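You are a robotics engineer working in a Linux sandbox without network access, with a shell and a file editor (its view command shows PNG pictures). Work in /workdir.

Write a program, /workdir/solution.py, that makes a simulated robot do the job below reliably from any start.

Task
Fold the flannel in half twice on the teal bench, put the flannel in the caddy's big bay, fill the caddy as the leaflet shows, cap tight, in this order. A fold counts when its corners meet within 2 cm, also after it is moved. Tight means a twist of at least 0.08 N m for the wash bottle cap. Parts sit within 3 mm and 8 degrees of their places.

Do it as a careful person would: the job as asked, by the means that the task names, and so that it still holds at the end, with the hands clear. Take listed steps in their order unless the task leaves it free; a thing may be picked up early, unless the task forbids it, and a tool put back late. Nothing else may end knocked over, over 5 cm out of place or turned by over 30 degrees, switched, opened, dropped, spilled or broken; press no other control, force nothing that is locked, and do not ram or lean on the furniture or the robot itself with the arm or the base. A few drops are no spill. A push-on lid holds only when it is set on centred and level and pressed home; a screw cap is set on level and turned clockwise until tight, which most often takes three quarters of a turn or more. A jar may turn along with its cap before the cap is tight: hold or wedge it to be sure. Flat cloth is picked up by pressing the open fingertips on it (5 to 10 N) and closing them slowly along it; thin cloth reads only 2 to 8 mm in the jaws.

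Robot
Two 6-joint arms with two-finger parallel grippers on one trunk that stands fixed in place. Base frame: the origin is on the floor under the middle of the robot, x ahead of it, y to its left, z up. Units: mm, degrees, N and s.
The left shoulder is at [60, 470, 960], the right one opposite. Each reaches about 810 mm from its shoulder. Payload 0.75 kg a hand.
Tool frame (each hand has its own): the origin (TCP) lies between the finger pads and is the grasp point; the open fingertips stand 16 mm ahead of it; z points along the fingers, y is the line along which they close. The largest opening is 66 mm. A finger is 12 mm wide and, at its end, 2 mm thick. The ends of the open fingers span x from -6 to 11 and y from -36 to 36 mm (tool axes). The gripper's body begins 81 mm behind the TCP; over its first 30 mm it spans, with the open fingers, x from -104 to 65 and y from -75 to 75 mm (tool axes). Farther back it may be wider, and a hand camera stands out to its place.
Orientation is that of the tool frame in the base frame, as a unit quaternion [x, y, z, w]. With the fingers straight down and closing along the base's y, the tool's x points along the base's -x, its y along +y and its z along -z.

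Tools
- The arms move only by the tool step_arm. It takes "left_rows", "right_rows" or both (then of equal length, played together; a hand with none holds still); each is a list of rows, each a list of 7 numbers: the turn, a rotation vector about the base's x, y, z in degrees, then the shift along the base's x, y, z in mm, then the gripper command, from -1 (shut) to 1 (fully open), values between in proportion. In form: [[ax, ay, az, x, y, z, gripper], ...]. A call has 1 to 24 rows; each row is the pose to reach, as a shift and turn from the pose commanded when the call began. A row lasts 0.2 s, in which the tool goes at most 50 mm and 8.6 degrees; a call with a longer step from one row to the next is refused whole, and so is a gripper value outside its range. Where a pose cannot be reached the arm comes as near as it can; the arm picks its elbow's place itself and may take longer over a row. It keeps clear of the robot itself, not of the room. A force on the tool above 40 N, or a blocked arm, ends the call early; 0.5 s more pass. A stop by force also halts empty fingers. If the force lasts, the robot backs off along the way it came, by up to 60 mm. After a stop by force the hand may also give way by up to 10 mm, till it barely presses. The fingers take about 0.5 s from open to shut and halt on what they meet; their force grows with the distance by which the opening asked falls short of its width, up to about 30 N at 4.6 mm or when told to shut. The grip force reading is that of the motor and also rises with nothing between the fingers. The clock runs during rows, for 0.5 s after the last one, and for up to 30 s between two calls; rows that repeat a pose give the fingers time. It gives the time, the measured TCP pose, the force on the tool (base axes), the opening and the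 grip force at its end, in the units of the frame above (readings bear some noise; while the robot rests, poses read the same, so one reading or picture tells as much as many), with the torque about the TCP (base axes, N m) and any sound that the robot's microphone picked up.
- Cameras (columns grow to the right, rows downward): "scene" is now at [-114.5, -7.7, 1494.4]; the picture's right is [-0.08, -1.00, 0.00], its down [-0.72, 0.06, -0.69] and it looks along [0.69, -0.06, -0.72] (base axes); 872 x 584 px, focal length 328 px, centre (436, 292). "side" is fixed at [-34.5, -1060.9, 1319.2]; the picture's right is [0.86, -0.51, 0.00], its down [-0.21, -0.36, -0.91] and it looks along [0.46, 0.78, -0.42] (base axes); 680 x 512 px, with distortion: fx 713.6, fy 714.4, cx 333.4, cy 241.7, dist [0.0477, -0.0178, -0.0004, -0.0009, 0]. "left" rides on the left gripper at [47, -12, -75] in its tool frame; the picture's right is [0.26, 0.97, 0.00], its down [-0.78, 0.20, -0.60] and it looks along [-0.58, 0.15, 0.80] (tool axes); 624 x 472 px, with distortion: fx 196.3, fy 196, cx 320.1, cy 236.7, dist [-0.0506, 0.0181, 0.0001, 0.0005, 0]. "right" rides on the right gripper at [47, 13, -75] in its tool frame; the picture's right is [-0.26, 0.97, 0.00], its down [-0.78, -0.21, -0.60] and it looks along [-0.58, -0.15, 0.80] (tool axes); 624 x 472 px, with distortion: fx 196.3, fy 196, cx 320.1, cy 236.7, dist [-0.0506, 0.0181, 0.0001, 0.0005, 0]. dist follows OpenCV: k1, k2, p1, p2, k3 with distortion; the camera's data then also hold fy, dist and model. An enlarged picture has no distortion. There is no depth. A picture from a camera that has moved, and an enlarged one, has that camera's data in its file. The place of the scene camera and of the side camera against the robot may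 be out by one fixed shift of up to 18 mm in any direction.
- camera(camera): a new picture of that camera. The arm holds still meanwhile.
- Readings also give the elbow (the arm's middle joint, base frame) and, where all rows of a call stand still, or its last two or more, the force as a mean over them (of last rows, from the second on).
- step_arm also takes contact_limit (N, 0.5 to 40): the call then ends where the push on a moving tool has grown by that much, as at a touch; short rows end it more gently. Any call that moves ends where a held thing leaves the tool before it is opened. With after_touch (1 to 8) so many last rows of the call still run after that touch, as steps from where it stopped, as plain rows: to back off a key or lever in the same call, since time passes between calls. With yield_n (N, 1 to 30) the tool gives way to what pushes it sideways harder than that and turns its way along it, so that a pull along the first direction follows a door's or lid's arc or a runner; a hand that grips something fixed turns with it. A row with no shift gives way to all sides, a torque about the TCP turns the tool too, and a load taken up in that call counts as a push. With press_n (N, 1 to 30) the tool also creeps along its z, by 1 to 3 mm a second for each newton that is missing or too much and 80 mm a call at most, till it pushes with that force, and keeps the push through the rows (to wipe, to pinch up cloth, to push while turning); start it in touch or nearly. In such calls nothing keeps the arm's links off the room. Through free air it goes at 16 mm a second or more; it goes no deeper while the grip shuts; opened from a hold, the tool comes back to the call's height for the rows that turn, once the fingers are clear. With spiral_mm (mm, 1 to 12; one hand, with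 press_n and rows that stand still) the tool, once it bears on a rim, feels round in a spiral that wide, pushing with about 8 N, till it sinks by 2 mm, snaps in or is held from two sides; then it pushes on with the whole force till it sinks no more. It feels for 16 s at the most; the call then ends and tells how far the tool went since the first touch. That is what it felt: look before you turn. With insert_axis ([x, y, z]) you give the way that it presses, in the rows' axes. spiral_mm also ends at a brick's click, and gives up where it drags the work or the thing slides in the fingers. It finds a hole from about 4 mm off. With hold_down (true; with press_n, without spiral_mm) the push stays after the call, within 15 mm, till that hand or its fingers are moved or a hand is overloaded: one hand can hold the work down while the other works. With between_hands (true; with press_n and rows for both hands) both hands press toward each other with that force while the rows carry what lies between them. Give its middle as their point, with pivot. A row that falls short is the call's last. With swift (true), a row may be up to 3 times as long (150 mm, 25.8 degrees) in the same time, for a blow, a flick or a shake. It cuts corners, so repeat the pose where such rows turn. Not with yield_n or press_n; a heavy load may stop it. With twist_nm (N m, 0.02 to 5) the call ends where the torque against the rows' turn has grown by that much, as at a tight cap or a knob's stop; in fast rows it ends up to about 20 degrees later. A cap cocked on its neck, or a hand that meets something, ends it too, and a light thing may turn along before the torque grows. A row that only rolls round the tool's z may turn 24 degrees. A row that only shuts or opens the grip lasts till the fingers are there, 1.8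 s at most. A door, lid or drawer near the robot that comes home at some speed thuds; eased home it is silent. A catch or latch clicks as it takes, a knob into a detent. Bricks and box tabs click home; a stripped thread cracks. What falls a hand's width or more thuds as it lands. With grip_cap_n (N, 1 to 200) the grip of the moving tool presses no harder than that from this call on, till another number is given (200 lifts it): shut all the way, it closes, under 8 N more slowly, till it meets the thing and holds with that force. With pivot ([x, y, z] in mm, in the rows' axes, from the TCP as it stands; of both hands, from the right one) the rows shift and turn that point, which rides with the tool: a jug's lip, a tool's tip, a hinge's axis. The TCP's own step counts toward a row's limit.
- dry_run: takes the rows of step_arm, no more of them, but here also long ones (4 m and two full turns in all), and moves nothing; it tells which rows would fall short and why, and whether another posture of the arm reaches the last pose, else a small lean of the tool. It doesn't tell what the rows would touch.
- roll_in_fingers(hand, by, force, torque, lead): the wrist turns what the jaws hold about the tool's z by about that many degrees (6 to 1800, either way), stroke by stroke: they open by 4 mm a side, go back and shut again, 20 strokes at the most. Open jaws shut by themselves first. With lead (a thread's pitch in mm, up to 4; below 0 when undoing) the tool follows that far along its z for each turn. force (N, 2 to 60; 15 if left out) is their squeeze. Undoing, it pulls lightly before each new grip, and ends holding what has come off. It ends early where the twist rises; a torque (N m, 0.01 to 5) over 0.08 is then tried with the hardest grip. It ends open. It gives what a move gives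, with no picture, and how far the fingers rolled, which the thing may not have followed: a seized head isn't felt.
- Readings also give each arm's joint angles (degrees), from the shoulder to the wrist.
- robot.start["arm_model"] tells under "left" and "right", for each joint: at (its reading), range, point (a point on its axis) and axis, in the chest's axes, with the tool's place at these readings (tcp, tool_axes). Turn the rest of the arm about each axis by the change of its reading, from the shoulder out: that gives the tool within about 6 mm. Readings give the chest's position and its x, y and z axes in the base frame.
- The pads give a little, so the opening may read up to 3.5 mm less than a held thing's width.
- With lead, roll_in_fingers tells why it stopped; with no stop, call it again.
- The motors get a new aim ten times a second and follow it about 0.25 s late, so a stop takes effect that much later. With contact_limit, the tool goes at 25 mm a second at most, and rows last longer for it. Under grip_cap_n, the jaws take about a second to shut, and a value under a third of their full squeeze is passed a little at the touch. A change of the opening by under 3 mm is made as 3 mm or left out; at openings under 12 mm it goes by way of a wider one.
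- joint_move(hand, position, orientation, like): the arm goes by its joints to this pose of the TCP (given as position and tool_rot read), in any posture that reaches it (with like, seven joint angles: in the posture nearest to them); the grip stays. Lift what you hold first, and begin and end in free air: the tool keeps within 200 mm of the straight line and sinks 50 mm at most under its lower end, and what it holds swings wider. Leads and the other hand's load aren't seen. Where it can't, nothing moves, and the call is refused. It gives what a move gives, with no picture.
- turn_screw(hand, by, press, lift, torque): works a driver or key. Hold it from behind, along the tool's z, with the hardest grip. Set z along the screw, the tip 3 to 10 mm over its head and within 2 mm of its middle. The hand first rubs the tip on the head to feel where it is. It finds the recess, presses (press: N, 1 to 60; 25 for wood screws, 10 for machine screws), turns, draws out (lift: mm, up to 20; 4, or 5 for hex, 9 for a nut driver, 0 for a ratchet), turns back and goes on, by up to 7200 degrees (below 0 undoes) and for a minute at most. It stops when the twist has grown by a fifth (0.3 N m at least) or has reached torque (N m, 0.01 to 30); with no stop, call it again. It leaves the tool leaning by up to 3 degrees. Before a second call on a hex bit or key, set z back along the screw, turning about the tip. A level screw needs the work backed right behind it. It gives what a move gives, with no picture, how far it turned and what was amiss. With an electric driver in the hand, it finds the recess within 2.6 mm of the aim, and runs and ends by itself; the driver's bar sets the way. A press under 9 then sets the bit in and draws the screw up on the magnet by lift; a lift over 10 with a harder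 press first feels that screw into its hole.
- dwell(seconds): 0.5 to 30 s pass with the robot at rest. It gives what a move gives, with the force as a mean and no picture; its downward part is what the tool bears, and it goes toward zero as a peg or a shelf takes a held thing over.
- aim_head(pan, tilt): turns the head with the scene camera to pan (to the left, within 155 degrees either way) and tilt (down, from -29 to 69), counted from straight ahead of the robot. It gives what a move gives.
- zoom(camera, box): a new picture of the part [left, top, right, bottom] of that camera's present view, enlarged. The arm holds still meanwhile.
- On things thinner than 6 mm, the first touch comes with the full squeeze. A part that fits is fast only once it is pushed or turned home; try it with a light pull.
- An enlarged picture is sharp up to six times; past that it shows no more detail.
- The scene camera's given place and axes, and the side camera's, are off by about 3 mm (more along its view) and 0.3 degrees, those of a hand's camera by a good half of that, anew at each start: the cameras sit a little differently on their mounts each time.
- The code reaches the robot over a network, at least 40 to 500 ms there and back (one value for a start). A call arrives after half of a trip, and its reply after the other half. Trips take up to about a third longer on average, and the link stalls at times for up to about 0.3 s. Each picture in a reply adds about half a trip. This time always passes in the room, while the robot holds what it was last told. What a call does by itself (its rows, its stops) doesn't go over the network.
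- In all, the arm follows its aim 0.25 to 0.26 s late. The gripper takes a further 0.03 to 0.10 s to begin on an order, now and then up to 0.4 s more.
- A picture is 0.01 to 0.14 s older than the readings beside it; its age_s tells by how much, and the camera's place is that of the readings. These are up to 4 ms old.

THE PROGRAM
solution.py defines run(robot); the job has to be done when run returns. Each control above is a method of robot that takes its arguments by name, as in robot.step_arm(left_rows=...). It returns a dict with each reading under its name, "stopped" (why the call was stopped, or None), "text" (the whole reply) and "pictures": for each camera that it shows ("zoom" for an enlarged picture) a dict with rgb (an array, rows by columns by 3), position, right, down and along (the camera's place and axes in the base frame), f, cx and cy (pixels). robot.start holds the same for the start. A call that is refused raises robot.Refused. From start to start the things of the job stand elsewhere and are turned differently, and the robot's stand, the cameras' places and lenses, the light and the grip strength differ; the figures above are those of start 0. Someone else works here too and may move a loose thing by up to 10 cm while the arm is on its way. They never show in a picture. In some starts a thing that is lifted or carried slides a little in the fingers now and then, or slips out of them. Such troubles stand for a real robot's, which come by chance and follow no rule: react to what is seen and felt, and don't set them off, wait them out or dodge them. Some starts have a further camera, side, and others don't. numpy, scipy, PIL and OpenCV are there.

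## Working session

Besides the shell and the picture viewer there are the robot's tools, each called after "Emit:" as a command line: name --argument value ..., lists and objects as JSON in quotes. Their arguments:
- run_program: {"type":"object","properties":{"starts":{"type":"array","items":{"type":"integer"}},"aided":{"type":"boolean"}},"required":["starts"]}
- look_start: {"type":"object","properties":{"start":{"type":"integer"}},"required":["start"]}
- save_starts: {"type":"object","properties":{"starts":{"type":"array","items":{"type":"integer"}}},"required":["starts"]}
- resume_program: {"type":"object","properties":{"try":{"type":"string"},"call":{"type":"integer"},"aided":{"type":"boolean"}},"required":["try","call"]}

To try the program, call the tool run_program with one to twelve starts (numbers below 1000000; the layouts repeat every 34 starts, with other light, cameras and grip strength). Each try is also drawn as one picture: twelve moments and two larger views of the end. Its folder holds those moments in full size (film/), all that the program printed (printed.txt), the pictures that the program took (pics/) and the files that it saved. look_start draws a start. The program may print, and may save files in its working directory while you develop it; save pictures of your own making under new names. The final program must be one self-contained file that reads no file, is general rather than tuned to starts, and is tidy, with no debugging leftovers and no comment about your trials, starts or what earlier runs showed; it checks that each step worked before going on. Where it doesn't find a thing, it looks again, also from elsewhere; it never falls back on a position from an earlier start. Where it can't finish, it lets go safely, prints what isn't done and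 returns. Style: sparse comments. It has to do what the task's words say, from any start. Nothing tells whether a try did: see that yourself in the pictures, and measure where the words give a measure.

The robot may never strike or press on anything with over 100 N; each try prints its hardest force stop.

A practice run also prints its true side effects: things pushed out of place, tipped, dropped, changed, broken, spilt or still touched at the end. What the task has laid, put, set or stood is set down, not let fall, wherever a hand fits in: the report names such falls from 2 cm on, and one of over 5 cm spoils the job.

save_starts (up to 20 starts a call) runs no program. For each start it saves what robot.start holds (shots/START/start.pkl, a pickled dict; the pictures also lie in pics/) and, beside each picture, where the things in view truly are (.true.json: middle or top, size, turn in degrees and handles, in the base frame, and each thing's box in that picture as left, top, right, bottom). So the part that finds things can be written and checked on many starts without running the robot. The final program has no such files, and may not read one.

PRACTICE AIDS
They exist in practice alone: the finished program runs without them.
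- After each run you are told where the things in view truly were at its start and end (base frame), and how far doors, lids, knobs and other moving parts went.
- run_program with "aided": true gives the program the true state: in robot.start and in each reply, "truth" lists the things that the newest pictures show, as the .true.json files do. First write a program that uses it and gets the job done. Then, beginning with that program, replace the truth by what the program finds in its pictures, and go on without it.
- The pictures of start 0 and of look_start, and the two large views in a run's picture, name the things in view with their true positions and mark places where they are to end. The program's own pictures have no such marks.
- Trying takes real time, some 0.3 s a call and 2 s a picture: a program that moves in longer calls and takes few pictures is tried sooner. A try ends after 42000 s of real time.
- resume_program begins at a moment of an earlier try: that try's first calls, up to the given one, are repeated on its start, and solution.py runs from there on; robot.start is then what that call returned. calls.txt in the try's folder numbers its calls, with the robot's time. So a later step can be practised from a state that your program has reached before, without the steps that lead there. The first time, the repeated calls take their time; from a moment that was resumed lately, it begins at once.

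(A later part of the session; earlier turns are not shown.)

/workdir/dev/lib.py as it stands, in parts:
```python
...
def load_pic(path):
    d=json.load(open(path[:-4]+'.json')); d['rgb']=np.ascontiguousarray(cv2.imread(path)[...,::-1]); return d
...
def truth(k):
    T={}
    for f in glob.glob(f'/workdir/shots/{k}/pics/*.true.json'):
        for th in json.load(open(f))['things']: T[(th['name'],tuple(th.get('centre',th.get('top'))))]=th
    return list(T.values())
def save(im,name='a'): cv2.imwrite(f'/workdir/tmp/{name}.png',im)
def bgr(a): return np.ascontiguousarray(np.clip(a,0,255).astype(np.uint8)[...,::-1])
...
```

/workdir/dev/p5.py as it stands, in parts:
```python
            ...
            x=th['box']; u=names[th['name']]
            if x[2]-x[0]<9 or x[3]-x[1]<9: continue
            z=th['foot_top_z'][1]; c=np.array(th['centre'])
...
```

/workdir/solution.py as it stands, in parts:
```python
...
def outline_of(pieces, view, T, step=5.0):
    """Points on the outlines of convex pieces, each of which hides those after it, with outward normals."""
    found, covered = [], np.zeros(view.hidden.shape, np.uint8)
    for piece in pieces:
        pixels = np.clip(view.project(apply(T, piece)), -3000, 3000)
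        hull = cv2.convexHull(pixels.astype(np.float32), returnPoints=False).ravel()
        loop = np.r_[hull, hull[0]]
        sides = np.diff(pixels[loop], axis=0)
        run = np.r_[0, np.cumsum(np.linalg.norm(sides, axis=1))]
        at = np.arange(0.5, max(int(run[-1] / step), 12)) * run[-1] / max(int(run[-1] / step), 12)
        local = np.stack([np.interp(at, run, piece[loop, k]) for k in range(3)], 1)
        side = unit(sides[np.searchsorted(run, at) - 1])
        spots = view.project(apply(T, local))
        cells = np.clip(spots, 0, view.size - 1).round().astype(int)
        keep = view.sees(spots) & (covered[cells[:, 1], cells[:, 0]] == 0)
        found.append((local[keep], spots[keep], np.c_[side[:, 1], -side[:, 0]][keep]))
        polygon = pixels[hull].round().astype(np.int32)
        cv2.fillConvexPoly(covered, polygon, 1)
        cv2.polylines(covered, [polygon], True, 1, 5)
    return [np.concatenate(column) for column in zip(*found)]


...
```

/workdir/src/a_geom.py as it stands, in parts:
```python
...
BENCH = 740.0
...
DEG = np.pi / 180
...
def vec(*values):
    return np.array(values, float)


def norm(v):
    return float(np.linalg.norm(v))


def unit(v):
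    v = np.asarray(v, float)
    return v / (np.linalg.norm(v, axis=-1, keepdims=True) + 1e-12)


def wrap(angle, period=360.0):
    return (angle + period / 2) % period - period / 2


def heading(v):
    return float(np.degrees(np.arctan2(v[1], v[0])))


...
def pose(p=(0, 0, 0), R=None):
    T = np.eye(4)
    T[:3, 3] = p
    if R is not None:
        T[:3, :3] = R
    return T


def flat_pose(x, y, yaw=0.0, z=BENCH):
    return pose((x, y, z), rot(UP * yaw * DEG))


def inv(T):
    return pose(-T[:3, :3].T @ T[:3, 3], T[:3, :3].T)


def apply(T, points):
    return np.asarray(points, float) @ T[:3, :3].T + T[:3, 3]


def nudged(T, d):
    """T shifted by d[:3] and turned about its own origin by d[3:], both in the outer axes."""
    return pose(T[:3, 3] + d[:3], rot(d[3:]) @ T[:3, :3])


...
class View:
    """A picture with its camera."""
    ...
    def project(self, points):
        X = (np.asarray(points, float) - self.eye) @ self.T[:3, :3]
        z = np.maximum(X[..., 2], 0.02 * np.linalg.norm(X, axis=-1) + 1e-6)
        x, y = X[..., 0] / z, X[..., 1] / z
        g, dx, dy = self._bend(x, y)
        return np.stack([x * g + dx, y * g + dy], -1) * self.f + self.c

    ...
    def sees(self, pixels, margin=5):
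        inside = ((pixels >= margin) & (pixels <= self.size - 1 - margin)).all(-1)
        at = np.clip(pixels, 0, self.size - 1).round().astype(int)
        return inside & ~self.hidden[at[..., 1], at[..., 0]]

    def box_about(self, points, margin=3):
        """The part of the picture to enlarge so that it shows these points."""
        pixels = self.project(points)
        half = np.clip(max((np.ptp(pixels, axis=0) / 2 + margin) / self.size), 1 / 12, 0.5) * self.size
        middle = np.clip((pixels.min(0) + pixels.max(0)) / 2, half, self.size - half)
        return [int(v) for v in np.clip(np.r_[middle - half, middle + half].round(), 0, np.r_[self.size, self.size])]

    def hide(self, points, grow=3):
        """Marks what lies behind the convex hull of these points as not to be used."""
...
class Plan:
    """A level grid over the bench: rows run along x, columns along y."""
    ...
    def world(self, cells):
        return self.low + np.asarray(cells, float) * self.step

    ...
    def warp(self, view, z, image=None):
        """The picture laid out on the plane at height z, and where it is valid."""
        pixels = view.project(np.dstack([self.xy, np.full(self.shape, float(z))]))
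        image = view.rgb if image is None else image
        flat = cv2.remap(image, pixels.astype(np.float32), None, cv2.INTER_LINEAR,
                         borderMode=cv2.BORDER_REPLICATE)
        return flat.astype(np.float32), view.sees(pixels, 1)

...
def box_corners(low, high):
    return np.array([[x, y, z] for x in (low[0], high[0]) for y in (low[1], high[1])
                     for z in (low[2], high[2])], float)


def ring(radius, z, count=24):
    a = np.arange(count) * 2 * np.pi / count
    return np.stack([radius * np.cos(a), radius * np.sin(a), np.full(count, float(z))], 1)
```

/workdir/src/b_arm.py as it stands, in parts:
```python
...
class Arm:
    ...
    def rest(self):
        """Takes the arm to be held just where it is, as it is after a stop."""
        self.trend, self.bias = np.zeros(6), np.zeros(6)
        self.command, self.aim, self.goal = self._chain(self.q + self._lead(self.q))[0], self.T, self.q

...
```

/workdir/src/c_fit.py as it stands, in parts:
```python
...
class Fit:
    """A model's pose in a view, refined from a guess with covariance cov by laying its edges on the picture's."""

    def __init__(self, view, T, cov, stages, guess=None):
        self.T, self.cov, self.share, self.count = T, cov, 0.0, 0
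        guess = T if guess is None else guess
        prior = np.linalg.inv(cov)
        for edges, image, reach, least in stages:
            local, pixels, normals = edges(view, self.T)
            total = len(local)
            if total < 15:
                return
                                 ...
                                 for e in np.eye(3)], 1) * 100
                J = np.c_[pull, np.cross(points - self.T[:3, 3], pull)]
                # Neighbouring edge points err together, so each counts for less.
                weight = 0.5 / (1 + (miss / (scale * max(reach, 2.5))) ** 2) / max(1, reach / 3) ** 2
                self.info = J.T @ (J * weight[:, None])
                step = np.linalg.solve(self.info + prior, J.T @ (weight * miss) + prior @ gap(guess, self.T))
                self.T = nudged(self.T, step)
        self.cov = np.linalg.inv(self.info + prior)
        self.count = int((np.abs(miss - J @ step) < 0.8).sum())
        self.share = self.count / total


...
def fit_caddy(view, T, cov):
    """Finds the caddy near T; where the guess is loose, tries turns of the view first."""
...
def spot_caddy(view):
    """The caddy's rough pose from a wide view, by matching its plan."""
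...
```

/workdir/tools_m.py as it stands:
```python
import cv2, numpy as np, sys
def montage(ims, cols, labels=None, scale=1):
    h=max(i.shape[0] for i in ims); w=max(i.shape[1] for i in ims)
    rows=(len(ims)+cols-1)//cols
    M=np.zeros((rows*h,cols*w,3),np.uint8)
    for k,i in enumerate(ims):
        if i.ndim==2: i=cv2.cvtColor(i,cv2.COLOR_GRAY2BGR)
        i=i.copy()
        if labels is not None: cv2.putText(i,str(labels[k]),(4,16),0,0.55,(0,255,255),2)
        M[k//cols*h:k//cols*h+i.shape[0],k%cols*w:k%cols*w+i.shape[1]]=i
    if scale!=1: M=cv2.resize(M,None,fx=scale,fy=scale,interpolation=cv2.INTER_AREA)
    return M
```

```bash
cd /workdir && sed -i "s/if x\[2\]-x\[0\]<9 or x\[3\]-x\[1\]<9: continue/if x[2]-x[0]<9 or x[3]-x[1]<9 or min(x)<0 or x[2]>=v.size[0] or x[3]>=v.size[1]: continue/" dev/p5.py && python3 dev/p5.py
```

```text
scene bench [[-0.3, -0.23, -0.11], [-0.13, -0.08, 0.03], [4.67, 4.87, 5.19]]
right bench [[-0.27, -0.21, 0.04], [-0.14, -0.07, 0.01], [3.71, 4.89, 5.16]]
side bench [[-0.29, -0.23, -0.15], [-0.13, -0.06, 0.01], [4.7, 4.89, 5.15]]
brush stand            right  27  0.46  0.49  0.51 | -0.36 -0.33 -0.31 | -0.01  0.04  0.12 |  0.23  0.26  0.31 | -0.46 -0.39 -0.34 |  4.85  4.96  5.13
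brush stand            scene  29  0.48  0.51  0.54 | -0.39 -0.35 -0.30 | -0.07 -0.02  0.06 |  0.22  0.28  0.35 | -0.47 -0.43 -0.35 |  4.73  4.89  5.05
brush stand            side   29  0.47  0.48  0.51 | -0.35 -0.31 -0.27 | -0.22  0.07  0.14 |  0.22  0.25  0.31 | -0.46 -0.37 -0.31 |  4.60  4.97  5.07
record wash bottle     right  31 -0.27 -0.14 -0.06 |  0.31  0.40  0.46 | -0.60 -0.27  0.25 | -0.47 -0.36 -0.24 |  0.25  0.33  0.41 |  4.28  4.64  5.07
record wash bottle     scene  34 -0.25 -0.12  0.01 |  0.30  0.41  0.47 | -0.70 -0.33 -0.02 | -0.46 -0.35 -0.22 |  0.23  0.34  0.38 |  4.10  4.57  4.84
record wash bottle     side   34 -0.16 -0.11 -0.06 |  0.37  0.40  0.42 | -0.50 -0.20 -0.05 | -0.40 -0.35 -0.26 |  0.27  0.33  0.40 |  4.42  4.66  4.88
record weight          right  28  0.40  0.46  0.49 | -0.99 -0.94 -0.79 | -0.11  0.05  0.25 |  0.18  0.23  0.30 | -1.09 -1.00 -0.85 |  4.74  4.99  5.18
record weight          scene  34  0.36  0.46  0.50 | -1.14 -0.88 -0.48 | -0.17  0.07  0.50 |  0.14  0.22  0.30 | -1.22 -0.96 -0.55 |  4.68  4.98  5.42
record weight          side   34  0.38  0.42  0.47 | -1.42 -1.03 -0.70 | -0.67 -0.46  0.14 |  0.14  0.19  0.25 | -1.50 -1.08 -0.73 |  4.18  4.38  5.11
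spindle adapter        right  56  0.20  0.24  0.27 | -0.03  0.00  0.04 |  0.20  0.31  0.54 | -0.02  0.02  0.07 | -0.12 -0.07 -0.02 |  4.95  5.21  5.50
spindle adapter        scene  68  0.20  0.25  0.26 | -0.03  0.00  0.04 |  0.10  0.33  0.51 | -0.03  0.01  0.07 | -0.11 -0.07  0.00 |  4.96  5.21  5.46
spindle adapter        side   68  0.10  0.23  0.26 | -0.02  0.03  0.07 | -0.27  0.27  0.54 | -0.12 -0.01  0.03 | -0.11 -0.04  0.03 |  4.63  5.16  5.46
stylus brush           right  29  1.06  1.18  1.26 | -0.05 -0.03 -0.00 | -0.77 -0.66 -0.16 |  0.87  0.97  1.09 | -0.14 -0.09 -0.03 |  4.03  4.23  4.46
stylus brush           scene  32  1.07  1.16  1.24 | -0.06 -0.02  0.02 | -0.81 -0.66 -0.51 |  0.81  0.93  1.05 | -0.17 -0.11 -0.03 |  4.04  4.22  4.43
stylus brush           side   34  1.10  1.33  1.44 | -0.07 -0.03  0.01 | -1.21 -1.04 -0.55 |  0.85  1.08  1.23 | -0.17 -0.09 -0.02 |  3.61  3.83  4.36
velvet record brush    right  29  0.45  0.50  0.54 | -0.16 -0.13 -0.09 | -0.54 -0.42 -0.20 |  0.24  0.28  0.33 | -0.27 -0.20 -0.13 |  4.35  4.49  4.71
velvet record brush    scene  34  0.46  0.52  0.56 | -0.17 -0.13 -0.09 | -0.54 -0.43 -0.35 |  0.23  0.30  0.38 | -0.28 -0.20 -0.14 |  4.29  4.45  4.61
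velvet record brush    side   34  0.45  0.50  0.54 | -0.20 -0.11 -0.05 | -0.92 -0.46 -0.30 |  0.20  0.27  0.34 | -0.29 -0.17 -0.09 |  3.94  4.44  4.63
wash bottle cap        right  28  0.18  0.26  0.27 | -0.01  0.01  0.06 |  0.44  0.57  0.64 |  0.00  0.02  0.06 | -0.09 -0.05 -0.01 |  5.37  5.48  5.58
wash bottle cap        scene  34  0.23  0.27  0.28 | -0.02  0.01  0.04 |  0.43  0.55  0.65 | -0.00  0.04  0.09 | -0.11 -0.07 -0.01 |  5.31  5.44  5.59
wash bottle cap        side   34  0.24  0.26  0.28 | -0.04  0.00  0.03 |  0.13  0.52  0.66 | -0.00  0.03  0.07 | -0.12 -0.07 -0.01 |  4.97  5.40  5.53
velvet record brush [-0.15 -0.06  4.58] [ 0.48 -0.13 -0.2 ] [ 0.33 -0.18  4.38]
velvet record brush [-0.17 -0.05  4.77] [ 0.43 -0.05 -0.09] [ 0.26 -0.1   4.68]
velvet record brush [ 0.06 -0.07  4.49] [ 0.21 -0.04  0.11] [ 0.28 -0.11  4.6 ]
record wash bottle [-0.18 -0.05  4.73] [-0.18  0.43 -0.07] [-0.36  0.38  4.66]
record wash bottle [-0.09 -0.06  4.77] [-0.17  0.4  -0.21] [-0.26  0.33  4.56]
record wash bottle [-0.2  -0.05  5.  ] [-0.08  0.4  -0.27] [-0.28  0.35  4.72]
record weight [-0.19 -0.05  4.76] [ 0.47 -0.93 -0.07] [ 0.28 -0.98  4.69]
record weight [-0.2  -0.05  4.99] [ 0.45 -0.93  0.05] [ 0.25 -0.98  5.04]
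record weight [-0.2  -0.05  4.88] [ 0.46 -0.76 -0.1 ] [ 0.26 -0.81  4.77]
spindle adapter [-0.2  -0.04  4.95] [ 0.26 -0.02  0.07] [ 0.06 -0.06  5.02]
spindle adapter [-0.21 -0.04  5.01] [ 0.25 -0.01  0.27] [ 0.04 -0.04  5.28]
spindle adapter [-0.21 -0.04  4.92] [ 0.26 -0.03  0.14] [ 0.05 -0.07  5.06]
spindle adapter [-0.21 -0.04  4.79] [ 0.27 -0.04  0.05] [ 0.06 -0.08  4.84]
spindle adapter [-0.21 -0.04  4.9 ] [0.25 0.01 0.31] [ 0.04 -0.03  5.21]
spindle adapter [-0.21 -0.04  4.98] [ 0.26 -0.03  0.14] [ 0.05 -0.07  5.12]
stylus brush [-0.2  -0.04  4.93] [ 1.11  0.   -0.66] [ 0.92 -0.04  4.28]
stylus brush [-0.2  -0.04  4.87] [ 1.19 -0.02 -0.7 ] [ 0.98 -0.05  4.17]
stylus brush [-0.2  -0.05  4.91] [ 0.47 -0.01 -0.17] [ 0.27 -0.06  4.74]
wash bottle cap [-0.18 -0.05  4.63] [0.25 0.01 0.78] [ 0.07 -0.04  5.42]
wash bottle cap [-0.12 -0.06  4.48] [0.19 0.02 0.96] [ 0.07 -0.04  5.43]
wash bottle cap [ 0.1  -0.09  4.5 ] [-0.03  0.05  0.98] [ 0.07 -0.05  5.48]
brush stand [-0.19 -0.05  4.82] [ 0.49 -0.35  0.13] [ 0.3  -0.4   4.95]
brush stand [-0.19 -0.05  4.72] [ 0.48 -0.35  0.18] [ 0.29 -0.39  4.9 ]
brush stand [-0.21 -0.04  4.96] [-0.09  0.38 -0.16] [-0.3   0.34  4.8 ]
```

```bash
cd /workdir && python3 - <<'E'
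s=open('src/c_fit.py').read()
s=s.replace("def __init__(self, view, T, cov, stages, guess=None):","def __init__(self, view, T, cov, stages, guess=None, near=0.8):")
s=s.replace("np.abs(miss - J @ step) < 0.8","np.abs(miss - J @ step) < near")
open('src/c_fit.py','w').write(s)
s=open('src/a_geom.py').read()
s=s.replace('''    def box_about(self''','''    def scale(self, point):
        """Pixels to a millimetre at this point."""
        return self.f[0] / max((np.asarray(point) - self.eye) @ self.T[:3, 2], 20.0)

    def pick(self, image, pixels):
        at = np.clip(pixels, 0, self.size - 1).round().astype(int)
        return image[at[..., 1], at[..., 0]]

    def box_about(self''')
s=s.replace('''        at = np.clip(pixels, 0, self.size - 1).round().astype(int)
        return inside & ~self.hidden[at[..., 1], at[..., 0]]''','''        return inside & ~self.pick(self.hidden, pixels)''')
open('src/a_geom.py','w').write(s)
E
cat > src/d_shapes.py <<'E'
# ---------------------------------------------------------------- the parts: shapes (z from the foot) and colours

def lathe(*profile):
    return np.concatenate([ring(radius, z, 48) for radius, z in profile])


def block(a, b, low, high, rounding):
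    ball = np.concatenate([ring(np.cos(t), np.sin(t), 16) for t in np.linspace(-np.pi / 2, np.pi / 2, 7)])
    middle, half = vec(0, 0, (low + high) / 2), vec(a, b, (high - low) / 2) - rounding
    signs = box_corners((-1, -1, -1), (1, 1, 1))
    return np.concatenate([middle + half * s + rounding * ball[(ball * s >= -1e-9).all(1)] for s in signs])


class Kind:
    """pieces: convex, top first. skin: the share that bears its colour. tone: log(R/G), log(B/G), their spreads
    and the least brightness. turn: after how many degrees it looks the same, 0 if round."""

    def __init__(self, pieces, skin, tone, turn=0):
        self.pieces, self.skin, self.tone, self.turn = pieces, np.concatenate(pieces[skin]), tone, turn
        self.points = np.concatenate(pieces)
        self.half, self.height = self.points[:, :2].max(0), self.points[:, 2].max()
        self.box = box_corners(np.r_[-self.half, 0], np.r_[self.half, self.height])


KINDS = {
    "bottle": Kind([lathe((5.5, 80), (8, 77), (8, 65)), block(18, 18, 0, 65, 3.8)],
                   slice(1, 2), (-0.35, 0.34, 0.25, 0.2, -1.6), 90),
    "velvet brush": Kind([block(50, 17, 7, 36, 4.8), block(48.5, 15.5, 0, 7.5, 1)],
                         slice(0, 1), (0.32, -0.17, 0.2, 0.14, -1.6), 180),
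    "weight": Kind([lathe((13, 36), (14, 35), (14, 22)), lathe((23.3, 22), (24, 21.3), (24, 0.7), (23.3, 0))],
                   slice(0, 2), (0.18, -1.0, 0.25, 0.42, -1.6)),
    "stylus brush": Kind([lathe((6.8, 40), (12.3, 35.7), (12.3, 19.8)), lathe((4.65, 19.8), (4.65, 3), (2.8, 0))],
                         slice(0, 1), (1.0, -0.08, 0.42, 0.25, -1.8)),
    "stand": Kind([lathe((5.7, 17)), lathe((20, 17)), lathe((20, 17), (20, 0))],
                  slice(1, 3), (0.29, -0.42, 0.13, 0.15, -1.2)),
    "adapter": Kind([lathe((4.05, 17.7)), lathe((18.5, 18), (19, 17.5)), lathe((19, 17.5), (19, 0))],
                    slice(1, 2), (0.04, -0.07, 0.12, 0.14, -0.35)),
    "cap": Kind([lathe((12.1, 18), (13.6, 15.3), (13.6, 0))], slice(0, 1), (0.05, -0.06, 0.13, 0.14, -0.25)),
}


def tones(view):
    """log(R/G), log(B/G) and log(G), with the camera's cast taken out by way of the teal bench."""
    if not hasattr(view, "tones"):
        level = np.log(cv2.GaussianBlur(view.rgb.astype(np.float32), (0, 0), 0.7) + 12)
        view.tones = np.dstack([level[..., 0] - level[..., 1], level[..., 2] - level[..., 1], level[..., 1]])
        some, teal = view.tones[::4, ::4].reshape(-1, 3), vec(-0.22, -0.07, 0)
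        bench = some[(np.abs(some - vec(-0.23, -0.06, 4.9)) < (0.15, 0.12, 0.5)).all(1)]
        cast = np.median(bench, 0) - teal if len(bench) > len(some) / 12 else vec(0, 0, 4.9)
        view.tones -= cast.astype(np.float32)
    return view.tones


def likeness(view, kind):
    a, b, across, down, least = kind.tone
    t = tones(view)
    off = ((t[..., 0] - a) / across) ** 2 + ((t[..., 1] - b) / down) ** 2
    return np.clip(1.6 - off, 0, 1) * np.clip((t[..., 2] - least) * 5, 0, 1) * ~view.hidden


def outline_of(pieces, view, T, step=4.0):
    """Points on the outlines of convex pieces, each of which hides those after it, with outward normals."""
    found, covered = [], np.zeros(view.hidden.shape, np.uint8)
    for piece in pieces:
        pixels = np.clip(view.project(apply(T, piece)), -3000, 3000)
        hull = cv2.convexHull(pixels.astype(np.float32), returnPoints=False).ravel()
        loop = np.r_[hull, hull[0]]
        sides = np.diff(pixels[loop], axis=0)
        run = np.r_[0, np.cumsum(np.linalg.norm(sides, axis=1) + 1e-9)]
        count = int(np.clip(run[-1] / step, 16, 400))
        at = np.arange(0.5, count) * run[-1] / count
        local = np.stack([np.interp(at, run, piece[loop, k]) for k in range(3)], 1)
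        side = unit(sides[np.searchsorted(run, at) - 1])
        spots = view.project(apply(T, local))
        keep = view.sees(spots) & (view.pick(covered, spots) == 0)
        found.append((local[keep], spots[keep], np.c_[side[:, 1], -side[:, 0]][keep]))
        polygon = pixels[hull].round().astype(np.int32)
        cv2.fillConvexPoly(covered, polygon, 1)
        cv2.polylines(covered, [polygon], True, 1, 3)
    return [np.concatenate(column) for column in zip(*found)]


def seek(view, kind, like, T, root):
    """Draws poses about T (root: the root of their covariance) until the outline parts the kind's colour from
    the rest. Returns how well it does so, from 0 to 1, and the pose."""
    rng, scale, score = np.random.default_rng(0), view.scale(T[:3, 3]), 0.0
    for shrink, band in ((1, 4.5), (0.5, 3.2), (0.25, 2.2), (0.1, 1.8)):
        local, _, normals = outline_of([kind.skin], view, T, 3 * scale)
        if len(local) < 8:
            return 0.0, T
        draws = rng.normal(size=(500, root.shape[1])) @ root.T * shrink
        draws[0] = 0
        arm = local @ T[:3, :3].T
        swing = np.cross(draws[:, None, 3:], arm)
        pixels = view.project(T[:3, 3] + arm + draws[:, None, :3] + swing + np.cross(draws[:, None, 3:], swing) / 2)
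        steps = [normals * max(band * scale, 1.2) * share for share in (0.4, 1)]
        scores = sum((view.pick(like, pixels - d) - view.pick(like, pixels + d)) * view.sees(pixels + d, 0)
                     for d in steps).mean(1) / 2
        score, T = float(scores.max()), nudged(T, draws[scores.argmax()])
    return score, T


def fit_part(view, kind, T, cov, guess=None):
    scale = view.scale(T[:3, 3])
    image = 16 * np.sqrt(cv2.GaussianBlur(view.rgb.astype(np.float32), (0, 0), max(0.6, scale / 5)))

    def edges(view, T):
        return outline_of(kind.pieces, view, T, max(2.0, scale))

    stages = [(edges, image, max(2.0, np.round(2 * reach * scale) / 2), 1.5) for reach in (1.8, 1.2, 0.8, 0.6)]
    return Fit(view, T, cov, stages, guess, near=max(0.8, 0.3 * scale))


def spot_parts(view, kind, low, high, most=5):
    """Places within these bounds where a part of this kind seems to stand, best first, with their scores."""
    like = likeness(view, kind)
    plan = Plan(low, high, 3.0)
    level = kind.skin[:, 2].mean() / 2 + kind.skin[:, 2].max() / 2
    flat, valid = plan.warp(view, BENCH + level, cv2.GaussianBlur(like, (0, 0), 1.0))
    size = np.sqrt(kind.skin[:, :2].max(0).prod()) / 3
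    blob = cv2.GaussianBlur(flat * valid, (0, 0), 0.7 * size) - 0.7 * cv2.GaussianBlur(flat * valid, (0, 0), 2 * size)
    peaks = np.argwhere((blob > 0.08) & (blob >= ndimage.maximum_filter(blob, 9)))
    root = np.diag(vec(7, 7, 0, 0, 0, 12 * DEG * bool(kind.turn)))
    found = []
    for cell in sorted(peaks, key=lambda cell: -blob[tuple(cell)])[:most]:
        found.append(max((seek(view, kind, like, flat_pose(*plan.world(cell), yaw), root)
                          for yaw in range(0, kind.turn or 1, 30)), key=lambda hit: hit[0]))
    return sorted(found, key=lambda hit: -hit[0])
E
cat > dev/p6.py <<'E'
exec(open('/workdir/dev/lib.py').read())
N={'bottle':'record wash bottle','velvet brush':'velvet record brush','weight':'record weight','stylus brush':'stylus brush','stand':'brush stand','adapter':'spindle adapter','cap':'wash bottle cap'}
t0=time.time()
for k in range(34):
    v=View(load_pic(f'/workdir/shots/{k}/pics/000_scene.png')); TT=truth(k)
    s,rough=spot_caddy(v); fit=fit_caddy(v,rough,np.diag(vec(12,12,11,.35*DEG,.35*DEG,2*DEG)**2))
    c=[t for t in TT if t['name']=='record care caddy'][0]['centre']; cad=flat_pose(c[0],c[1]); v.T=cad@inv(fit.T)@v.T
    v.hide(apply(cad,box_corners((-165,-103,0),(165,103,22))),1)
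    line='%2d %.2f'%(k,fit.share)
    for n,kind in KINDS.items():
        hits=spot_parts(v,kind,(c[0]-215,c[1]-480),(c[0]+330,c[1]-100))
        tr=[t for t in TT if t['name']==N[n]]; need=2 if n=='adapter' else 1
        line+=' |'+n[:2]
        for i,(sc,T) in enumerate(hits[:need]):
            t=min(tr,key=lambda t:norm(T[:2,3]-t['centre'][:2])) if tr else None
            line+=' %.2f %3.0f'%(sc,norm(T[:2,3]-t['centre'][:2]) if t else -1)
            if kind.turn: line+=' %3.0f'%wrap(heading(T[:3,0])-t['yaw'],kind.turn)
            if sc>.3: v.hide(apply(T,kind.points),1)
        line+=' (%.2f)'%(hits[need][0] if len(hits)>need else 0)
    print(line)
print(time.time()-t0)
E
python3 dev/p6.py
```

```text
 0 0.92 |bo 0.52   0  -1 (0.17) |ve 0.85   5   1 (0.00) |we 0.41   5 (0.00) |st 0.69   3 (0.00) |st 0.44  -1 (0.00) |ad 0.92   4 0.91   1 (0.44) |ca 0.73   3 (0.45)
 1 0.83 |bo (0.00) |ve 0.62   4   1 (0.00) |we 0.38   5 (0.00) |st 0.55   2 (0.00) |st 0.43   6 (0.00) |ad 0.57   1 0.56 160 (0.50) |ca 0.55 228 (0.43)
 2 0.90 |bo 0.49   1  -1 (0.15) |ve 0.62   4   3 (0.00) |we 0.37   6 (0.00) |st 0.78   3 (0.00) |st 0.42   5 (0.00) |ad 0.92   1 0.89   2 (0.43) |ca 0.61   1 (0.44)
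 3 0.93 |bo 0.45   3   4 (0.12) |ve 0.67   5  -2 (0.00) |we 0.48   9 (0.00) |st 0.40   7 (0.00) |st 0.38   9 (0.00) |ad 0.87   7 0.85   2 (0.65) |ca 0.75   2 (0.00)
 4 0.82 |bo 0.52   2  -5 (0.17) |ve 0.69   6  -0 (0.00) |we 0.40  11 (0.00) |st 0.65   3 (0.00) |st 0.42   7 (0.00) |ad 0.88   2 0.84   4 (0.53) |ca 0.87   1 (0.44)
 5 0.73 |bo 0.47   4   4 (0.16) |ve 0.85   5   1 (0.00) |we 0.37   6 (0.00) |st 0.61   3 (0.00) |st 0.42  -1 (0.00) |ad 0.89   3 0.86   5 (0.43) |ca 0.63   1 (0.43)
 6 0.79 |bo 0.46   2  -1 (0.14) |ve 0.74   5   0 (0.00) |we 0.36   9 (0.00) |st 0.56   3 (0.00) |st 0.44   4 (0.00) |ad 0.85   7 0.76   2 (0.66) |ca 0.68   2 (0.43)
 7 0.81 |bo 0.56   1  -2 (0.17) |ve 0.64   3   0 (0.00) |we 0.37   6 (0.00) |st 0.58   3 (0.00) |st 0.46   4 (0.00) |ad 0.86   4 0.79   1 (0.58) |ca 0.68   1 (0.00)
 8 0.75 |bo 0.58   1  -0 (0.00) |ve 0.72   4   1 (0.00) |we 0.36   7 (0.00) |st 0.50   3 (0.00) |st 0.42   5 (0.00) |ad 0.89   3 0.44 176 (0.43) |ca 0.42 339 (0.38)
 9 0.86 |bo 0.47   1   5 (0.09) |ve 0.65   3   1 (0.00) |we 0.33   4 (0.00) |st 0.73   2 (0.00) |st 0.67   3 (0.00) |ad 0.84   2 0.80   2 (0.39) |ca 0.57   2 (0.39)
10 0.82 |bo 0.47   2  -2 (0.11) |ve 0.68   5  -0 (0.00) |we 0.37   8 (0.00) |st (0.00) |st 0.43   5 (0.00) |ad 0.83   5 0.79   4 (0.64) |ca 0.52   8 (0.25)
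11 0.89 |bo 0.42   4  -7 (0.19) |ve 0.74   6  -1 (0.18) |we 0.38   8 (0.00) |st 0.42   4 (0.00) |st 0.71 222 (0.36) |ad 0.66   4 0.56   4 (0.40) |ca 0.61   5 (0.44)
12 0.82 |bo 0.51   1  -1 (0.16) |ve 0.80   4  -1 (0.00) |we 0.38   8 (0.00) |st 0.67   2 (0.00) |st 0.40   4 (0.00) |ad 0.90   2 0.59   5 (0.58) |ca 0.89   0 (0.00)
13 0.76 |bo 0.47   2   4 (0.10) |ve 0.81   6  -0 (0.00) |we 0.35   4 (0.00) |st 0.46   6 (0.00) |st 0.45   7 (0.00) |ad 0.88   7 0.88   3 (0.51) |ca 0.67   5 (0.40)
14 0.71 |bo 0.50   3   3 (0.14) |ve 0.76   6  -0 (0.15) |we 0.34   7 (0.00) |st 0.58   7 (0.00) |st 0.39   6 (0.00) |ad 0.80   2 0.78   5 (0.46) |ca 0.77   2 (0.26)
15 0.84 |bo 0.50   2  -2 (0.15) |ve 0.69   4   1 (0.00) |we 0.35   5 (0.00) |st 0.59   3 (0.00) |st 0.44   4 (0.00) |ad 0.65   1 0.60   2 (0.57) |ca 0.83   1 (0.42)
16 0.71 |bo 0.56   1  -1 (0.12) |ve 0.72   7  -1 (0.00) |we 0.37   5 (0.00) |st 0.68   2 (0.00) |st 0.39   6 (0.00) |ad 0.92   5 0.89   2 (0.57) |ca 0.80   0 (0.00)
17 0.86 |bo 0.49   1  -0 (0.00) |ve 0.82   4  -0 (0.00) |we 0.35   5 (0.00) |st 0.69   2 (0.00) |st 0.40   6 (0.00) |ad 0.82   2 0.75   3 (0.49) |ca 0.81   1 (0.00)
18 0.91 |bo 0.42   4   7 (0.07) |ve 0.75   6  -0 (0.16) |we 0.37   5 (0.00) |st 0.55   5 (0.00) |st 0.48 241 (0.38) |ad 0.85   6 0.74   5 (0.61) |ca 0.79   1 (0.46)
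19 0.83 |bo 0.11  95   0 (0.00) |ve 0.74   6  -1 (0.00) |we 0.37  12 (0.00) |st 0.67   2 (0.00) |st 0.40   7 (0.00) |ad 0.87   4 0.87   5 (0.57) |ca 0.82   1 (0.51)
20 0.83 |bo 0.54   4   1 (0.17) |ve 0.77   5   0 (0.00) |we 0.38   5 (0.00) |st 0.59   4 (0.00) |st 0.39   6 (0.00) |ad 0.92   2 0.57   5 (0.49) |ca 0.80   1 (0.19)
21 0.77 |bo 0.51   4  -2 (0.12) |ve 0.80   7  -1 (0.00) |we 0.36   3 (0.00) |st 0.48   7 (0.00) |st 0.43   1 (0.00) |ad 0.81   6 0.81   9 (0.59) |ca 0.77   1 (0.46)
22 0.81 |bo 0.44   1   1 (0.00) |ve 0.78   6  -1 (0.00) |we 0.41   4 (0.00) |st 0.70   4 (0.00) |st 0.40   4 (0.00) |ad 0.74   2 0.58 102 (0.41) |ca 0.38 307 (0.21)
23 0.74 |bo 0.36   3   0 (0.00) |ve 0.68   8   3 (0.00) |we 0.34  13 (0.00) |st 0.54   6 (0.00) |st 0.42   9 (0.00) |ad 0.85   6 0.85   7 (0.55) |ca 0.75   0 (0.37)
24 0.83 |bo 0.46   2  -1 (0.15) |ve 0.74   7  -3 (0.00) |we 0.33  13 (0.00) |st 0.72   3 (0.00) |st 0.38   6 (0.00) |ad 0.80   4 0.74   3 (0.49) |ca 0.69   2 (0.00)
25 0.71 |bo 0.47   2  -3 (0.17) |ve 0.74   6   3 (0.00) |we 0.37   4 (0.00) |st 0.62   6 (0.00) |st 0.43  -1 (0.00) |ad 0.91   6 0.85   6 (0.54) |ca 0.78   1 (0.00)
26 0.84 |bo 0.52   0   0 (0.13) |ve 0.64   3  -0 (0.00) |we 0.38   4 (0.00) |st 0.64   1 (0.00) |st 0.42  -1 (0.00) |ad 0.82   2 0.80   2 (0.42) |ca 0.83   1 (0.40)
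27 0.84 |bo 0.50   2  -8 (0.17) |ve 0.78   4  -1 (0.26) |we 0.37   5 (0.00) |st 0.64   3 (0.00) |st 0.41   5 (0.00) |ad 0.80   2 0.72   2 (0.43) |ca 0.63   2 (0.44)
28 0.74 |bo 0.48   1   0 (0.00) |ve 0.78   5   2 (0.25) |we 0.37   8 (0.00) |st 0.58   4 (0.00) |st 0.65 201 (0.40) |ad 0.91   6 0.51 137 (0.37) |ca 0.54 133 (0.40)
29 0.81 |bo 0.54   2  -2 (0.09) |ve 0.71   5  -2 (0.32) |we 0.40   6 (0.00) |st 0.34   5 (0.00) |st 0.66 247 (0.29) |ad 0.90   2 0.82   3 (0.52) |ca 0.70   2 (0.41)
30 0.88 |bo 0.49   1  -2 (0.12) |ve 0.66   6   1 (0.00) |we 0.38   5 (0.00) |st 0.74   0 (0.00) |st 0.46   4 (0.00) |ad 0.93   2 0.91   2 (0.49) |ca 0.65   1 (0.00)
31 0.78 |bo 0.47   1  -3 (0.06) |ve 0.60   4   0 (0.29) |we 0.41   5 (0.00) |st 0.68   3 (0.00) |st 0.51 258 (0.43) |ad 0.89   2 0.87   3 (0.55) |ca 0.78   1 (0.41)
32 0.88 |bo 0.49   3   1 (0.08) |ve 0.73   6   1 (0.00) |we 0.41  10 (0.00) |st 0.61   4 (0.00) |st 0.56  -1 (0.00) |ad 0.92   4 0.85   2 (0.57) |ca 0.82   1 (0.42)
33 0.82 |bo 0.41   1   1 (0.00) |ve 0.63   7   1 (0.00) |we 0.36   4 (0.00) |st 0.55   5 (0.00) |st 0.40   5 (0.00) |ad 0.79   5 0.68   4 (0.52) |ca 0.76   0 (0.00)
71.8638026714325
```

```bash
cd /workdir && cat > dev/p7.py <<'E'
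exec(open('/workdir/dev/lib.py').read())
rows=[]
for f in ('shots/24/pics/000_scene.png','runs/004_start9/pics/014_zoom.png'):
    v=View(load_pic('/workdir/'+f)); box=(470,160,700,340) if 'scene' in f else (150,40,700,584)
    ims=[bgr(v.rgb)]
    for n,kind in KINDS.items():
        im=bgr(np.dstack([likeness(v,kind)*255]*3))
        hits=spot_parts(v,kind,(200,-600),(760,-220))
        for sc,T in hits[:2]:
            for p in outline_of([kind.skin],v,T,3)[1].round().astype(int): im[p[1],p[0]]=(0,0,255)
        print(n,[round(h[0],2) for h in hits]); ims.append(im)
    rows+=[cv2.resize(i[box[1]:box[3],box[0]:box[2]],(460,400),interpolation=cv2.INTER_NEAREST if 'scene' in f else cv2.INTER_AREA) for i in ims]
save(montage(rows,4,(['']+list(KINDS))*2,1.0))
E
python3 dev/p7.py
```

```text
bottle [0.49]
velvet brush [0.81]
weight [0.35]
stylus brush [0.8]
stand [0.42]
adapter [0.72, 0.65, 0.61, 0.53, 0.36]
cap [0.72, 0.66, 0.58, 0.58, 0.24]
bottle [0.71, 0.35]
velvet brush [0.84]
weight [0.59]
stylus brush [0.96]
stand [0.6, 0.31, 0.28, 0.25, 0.15]
adapter [0.96, 0.95, 0.83, 0.56, 0.29]
cap [0.46, 0.42, 0.41, 0.34, 0.34]
```

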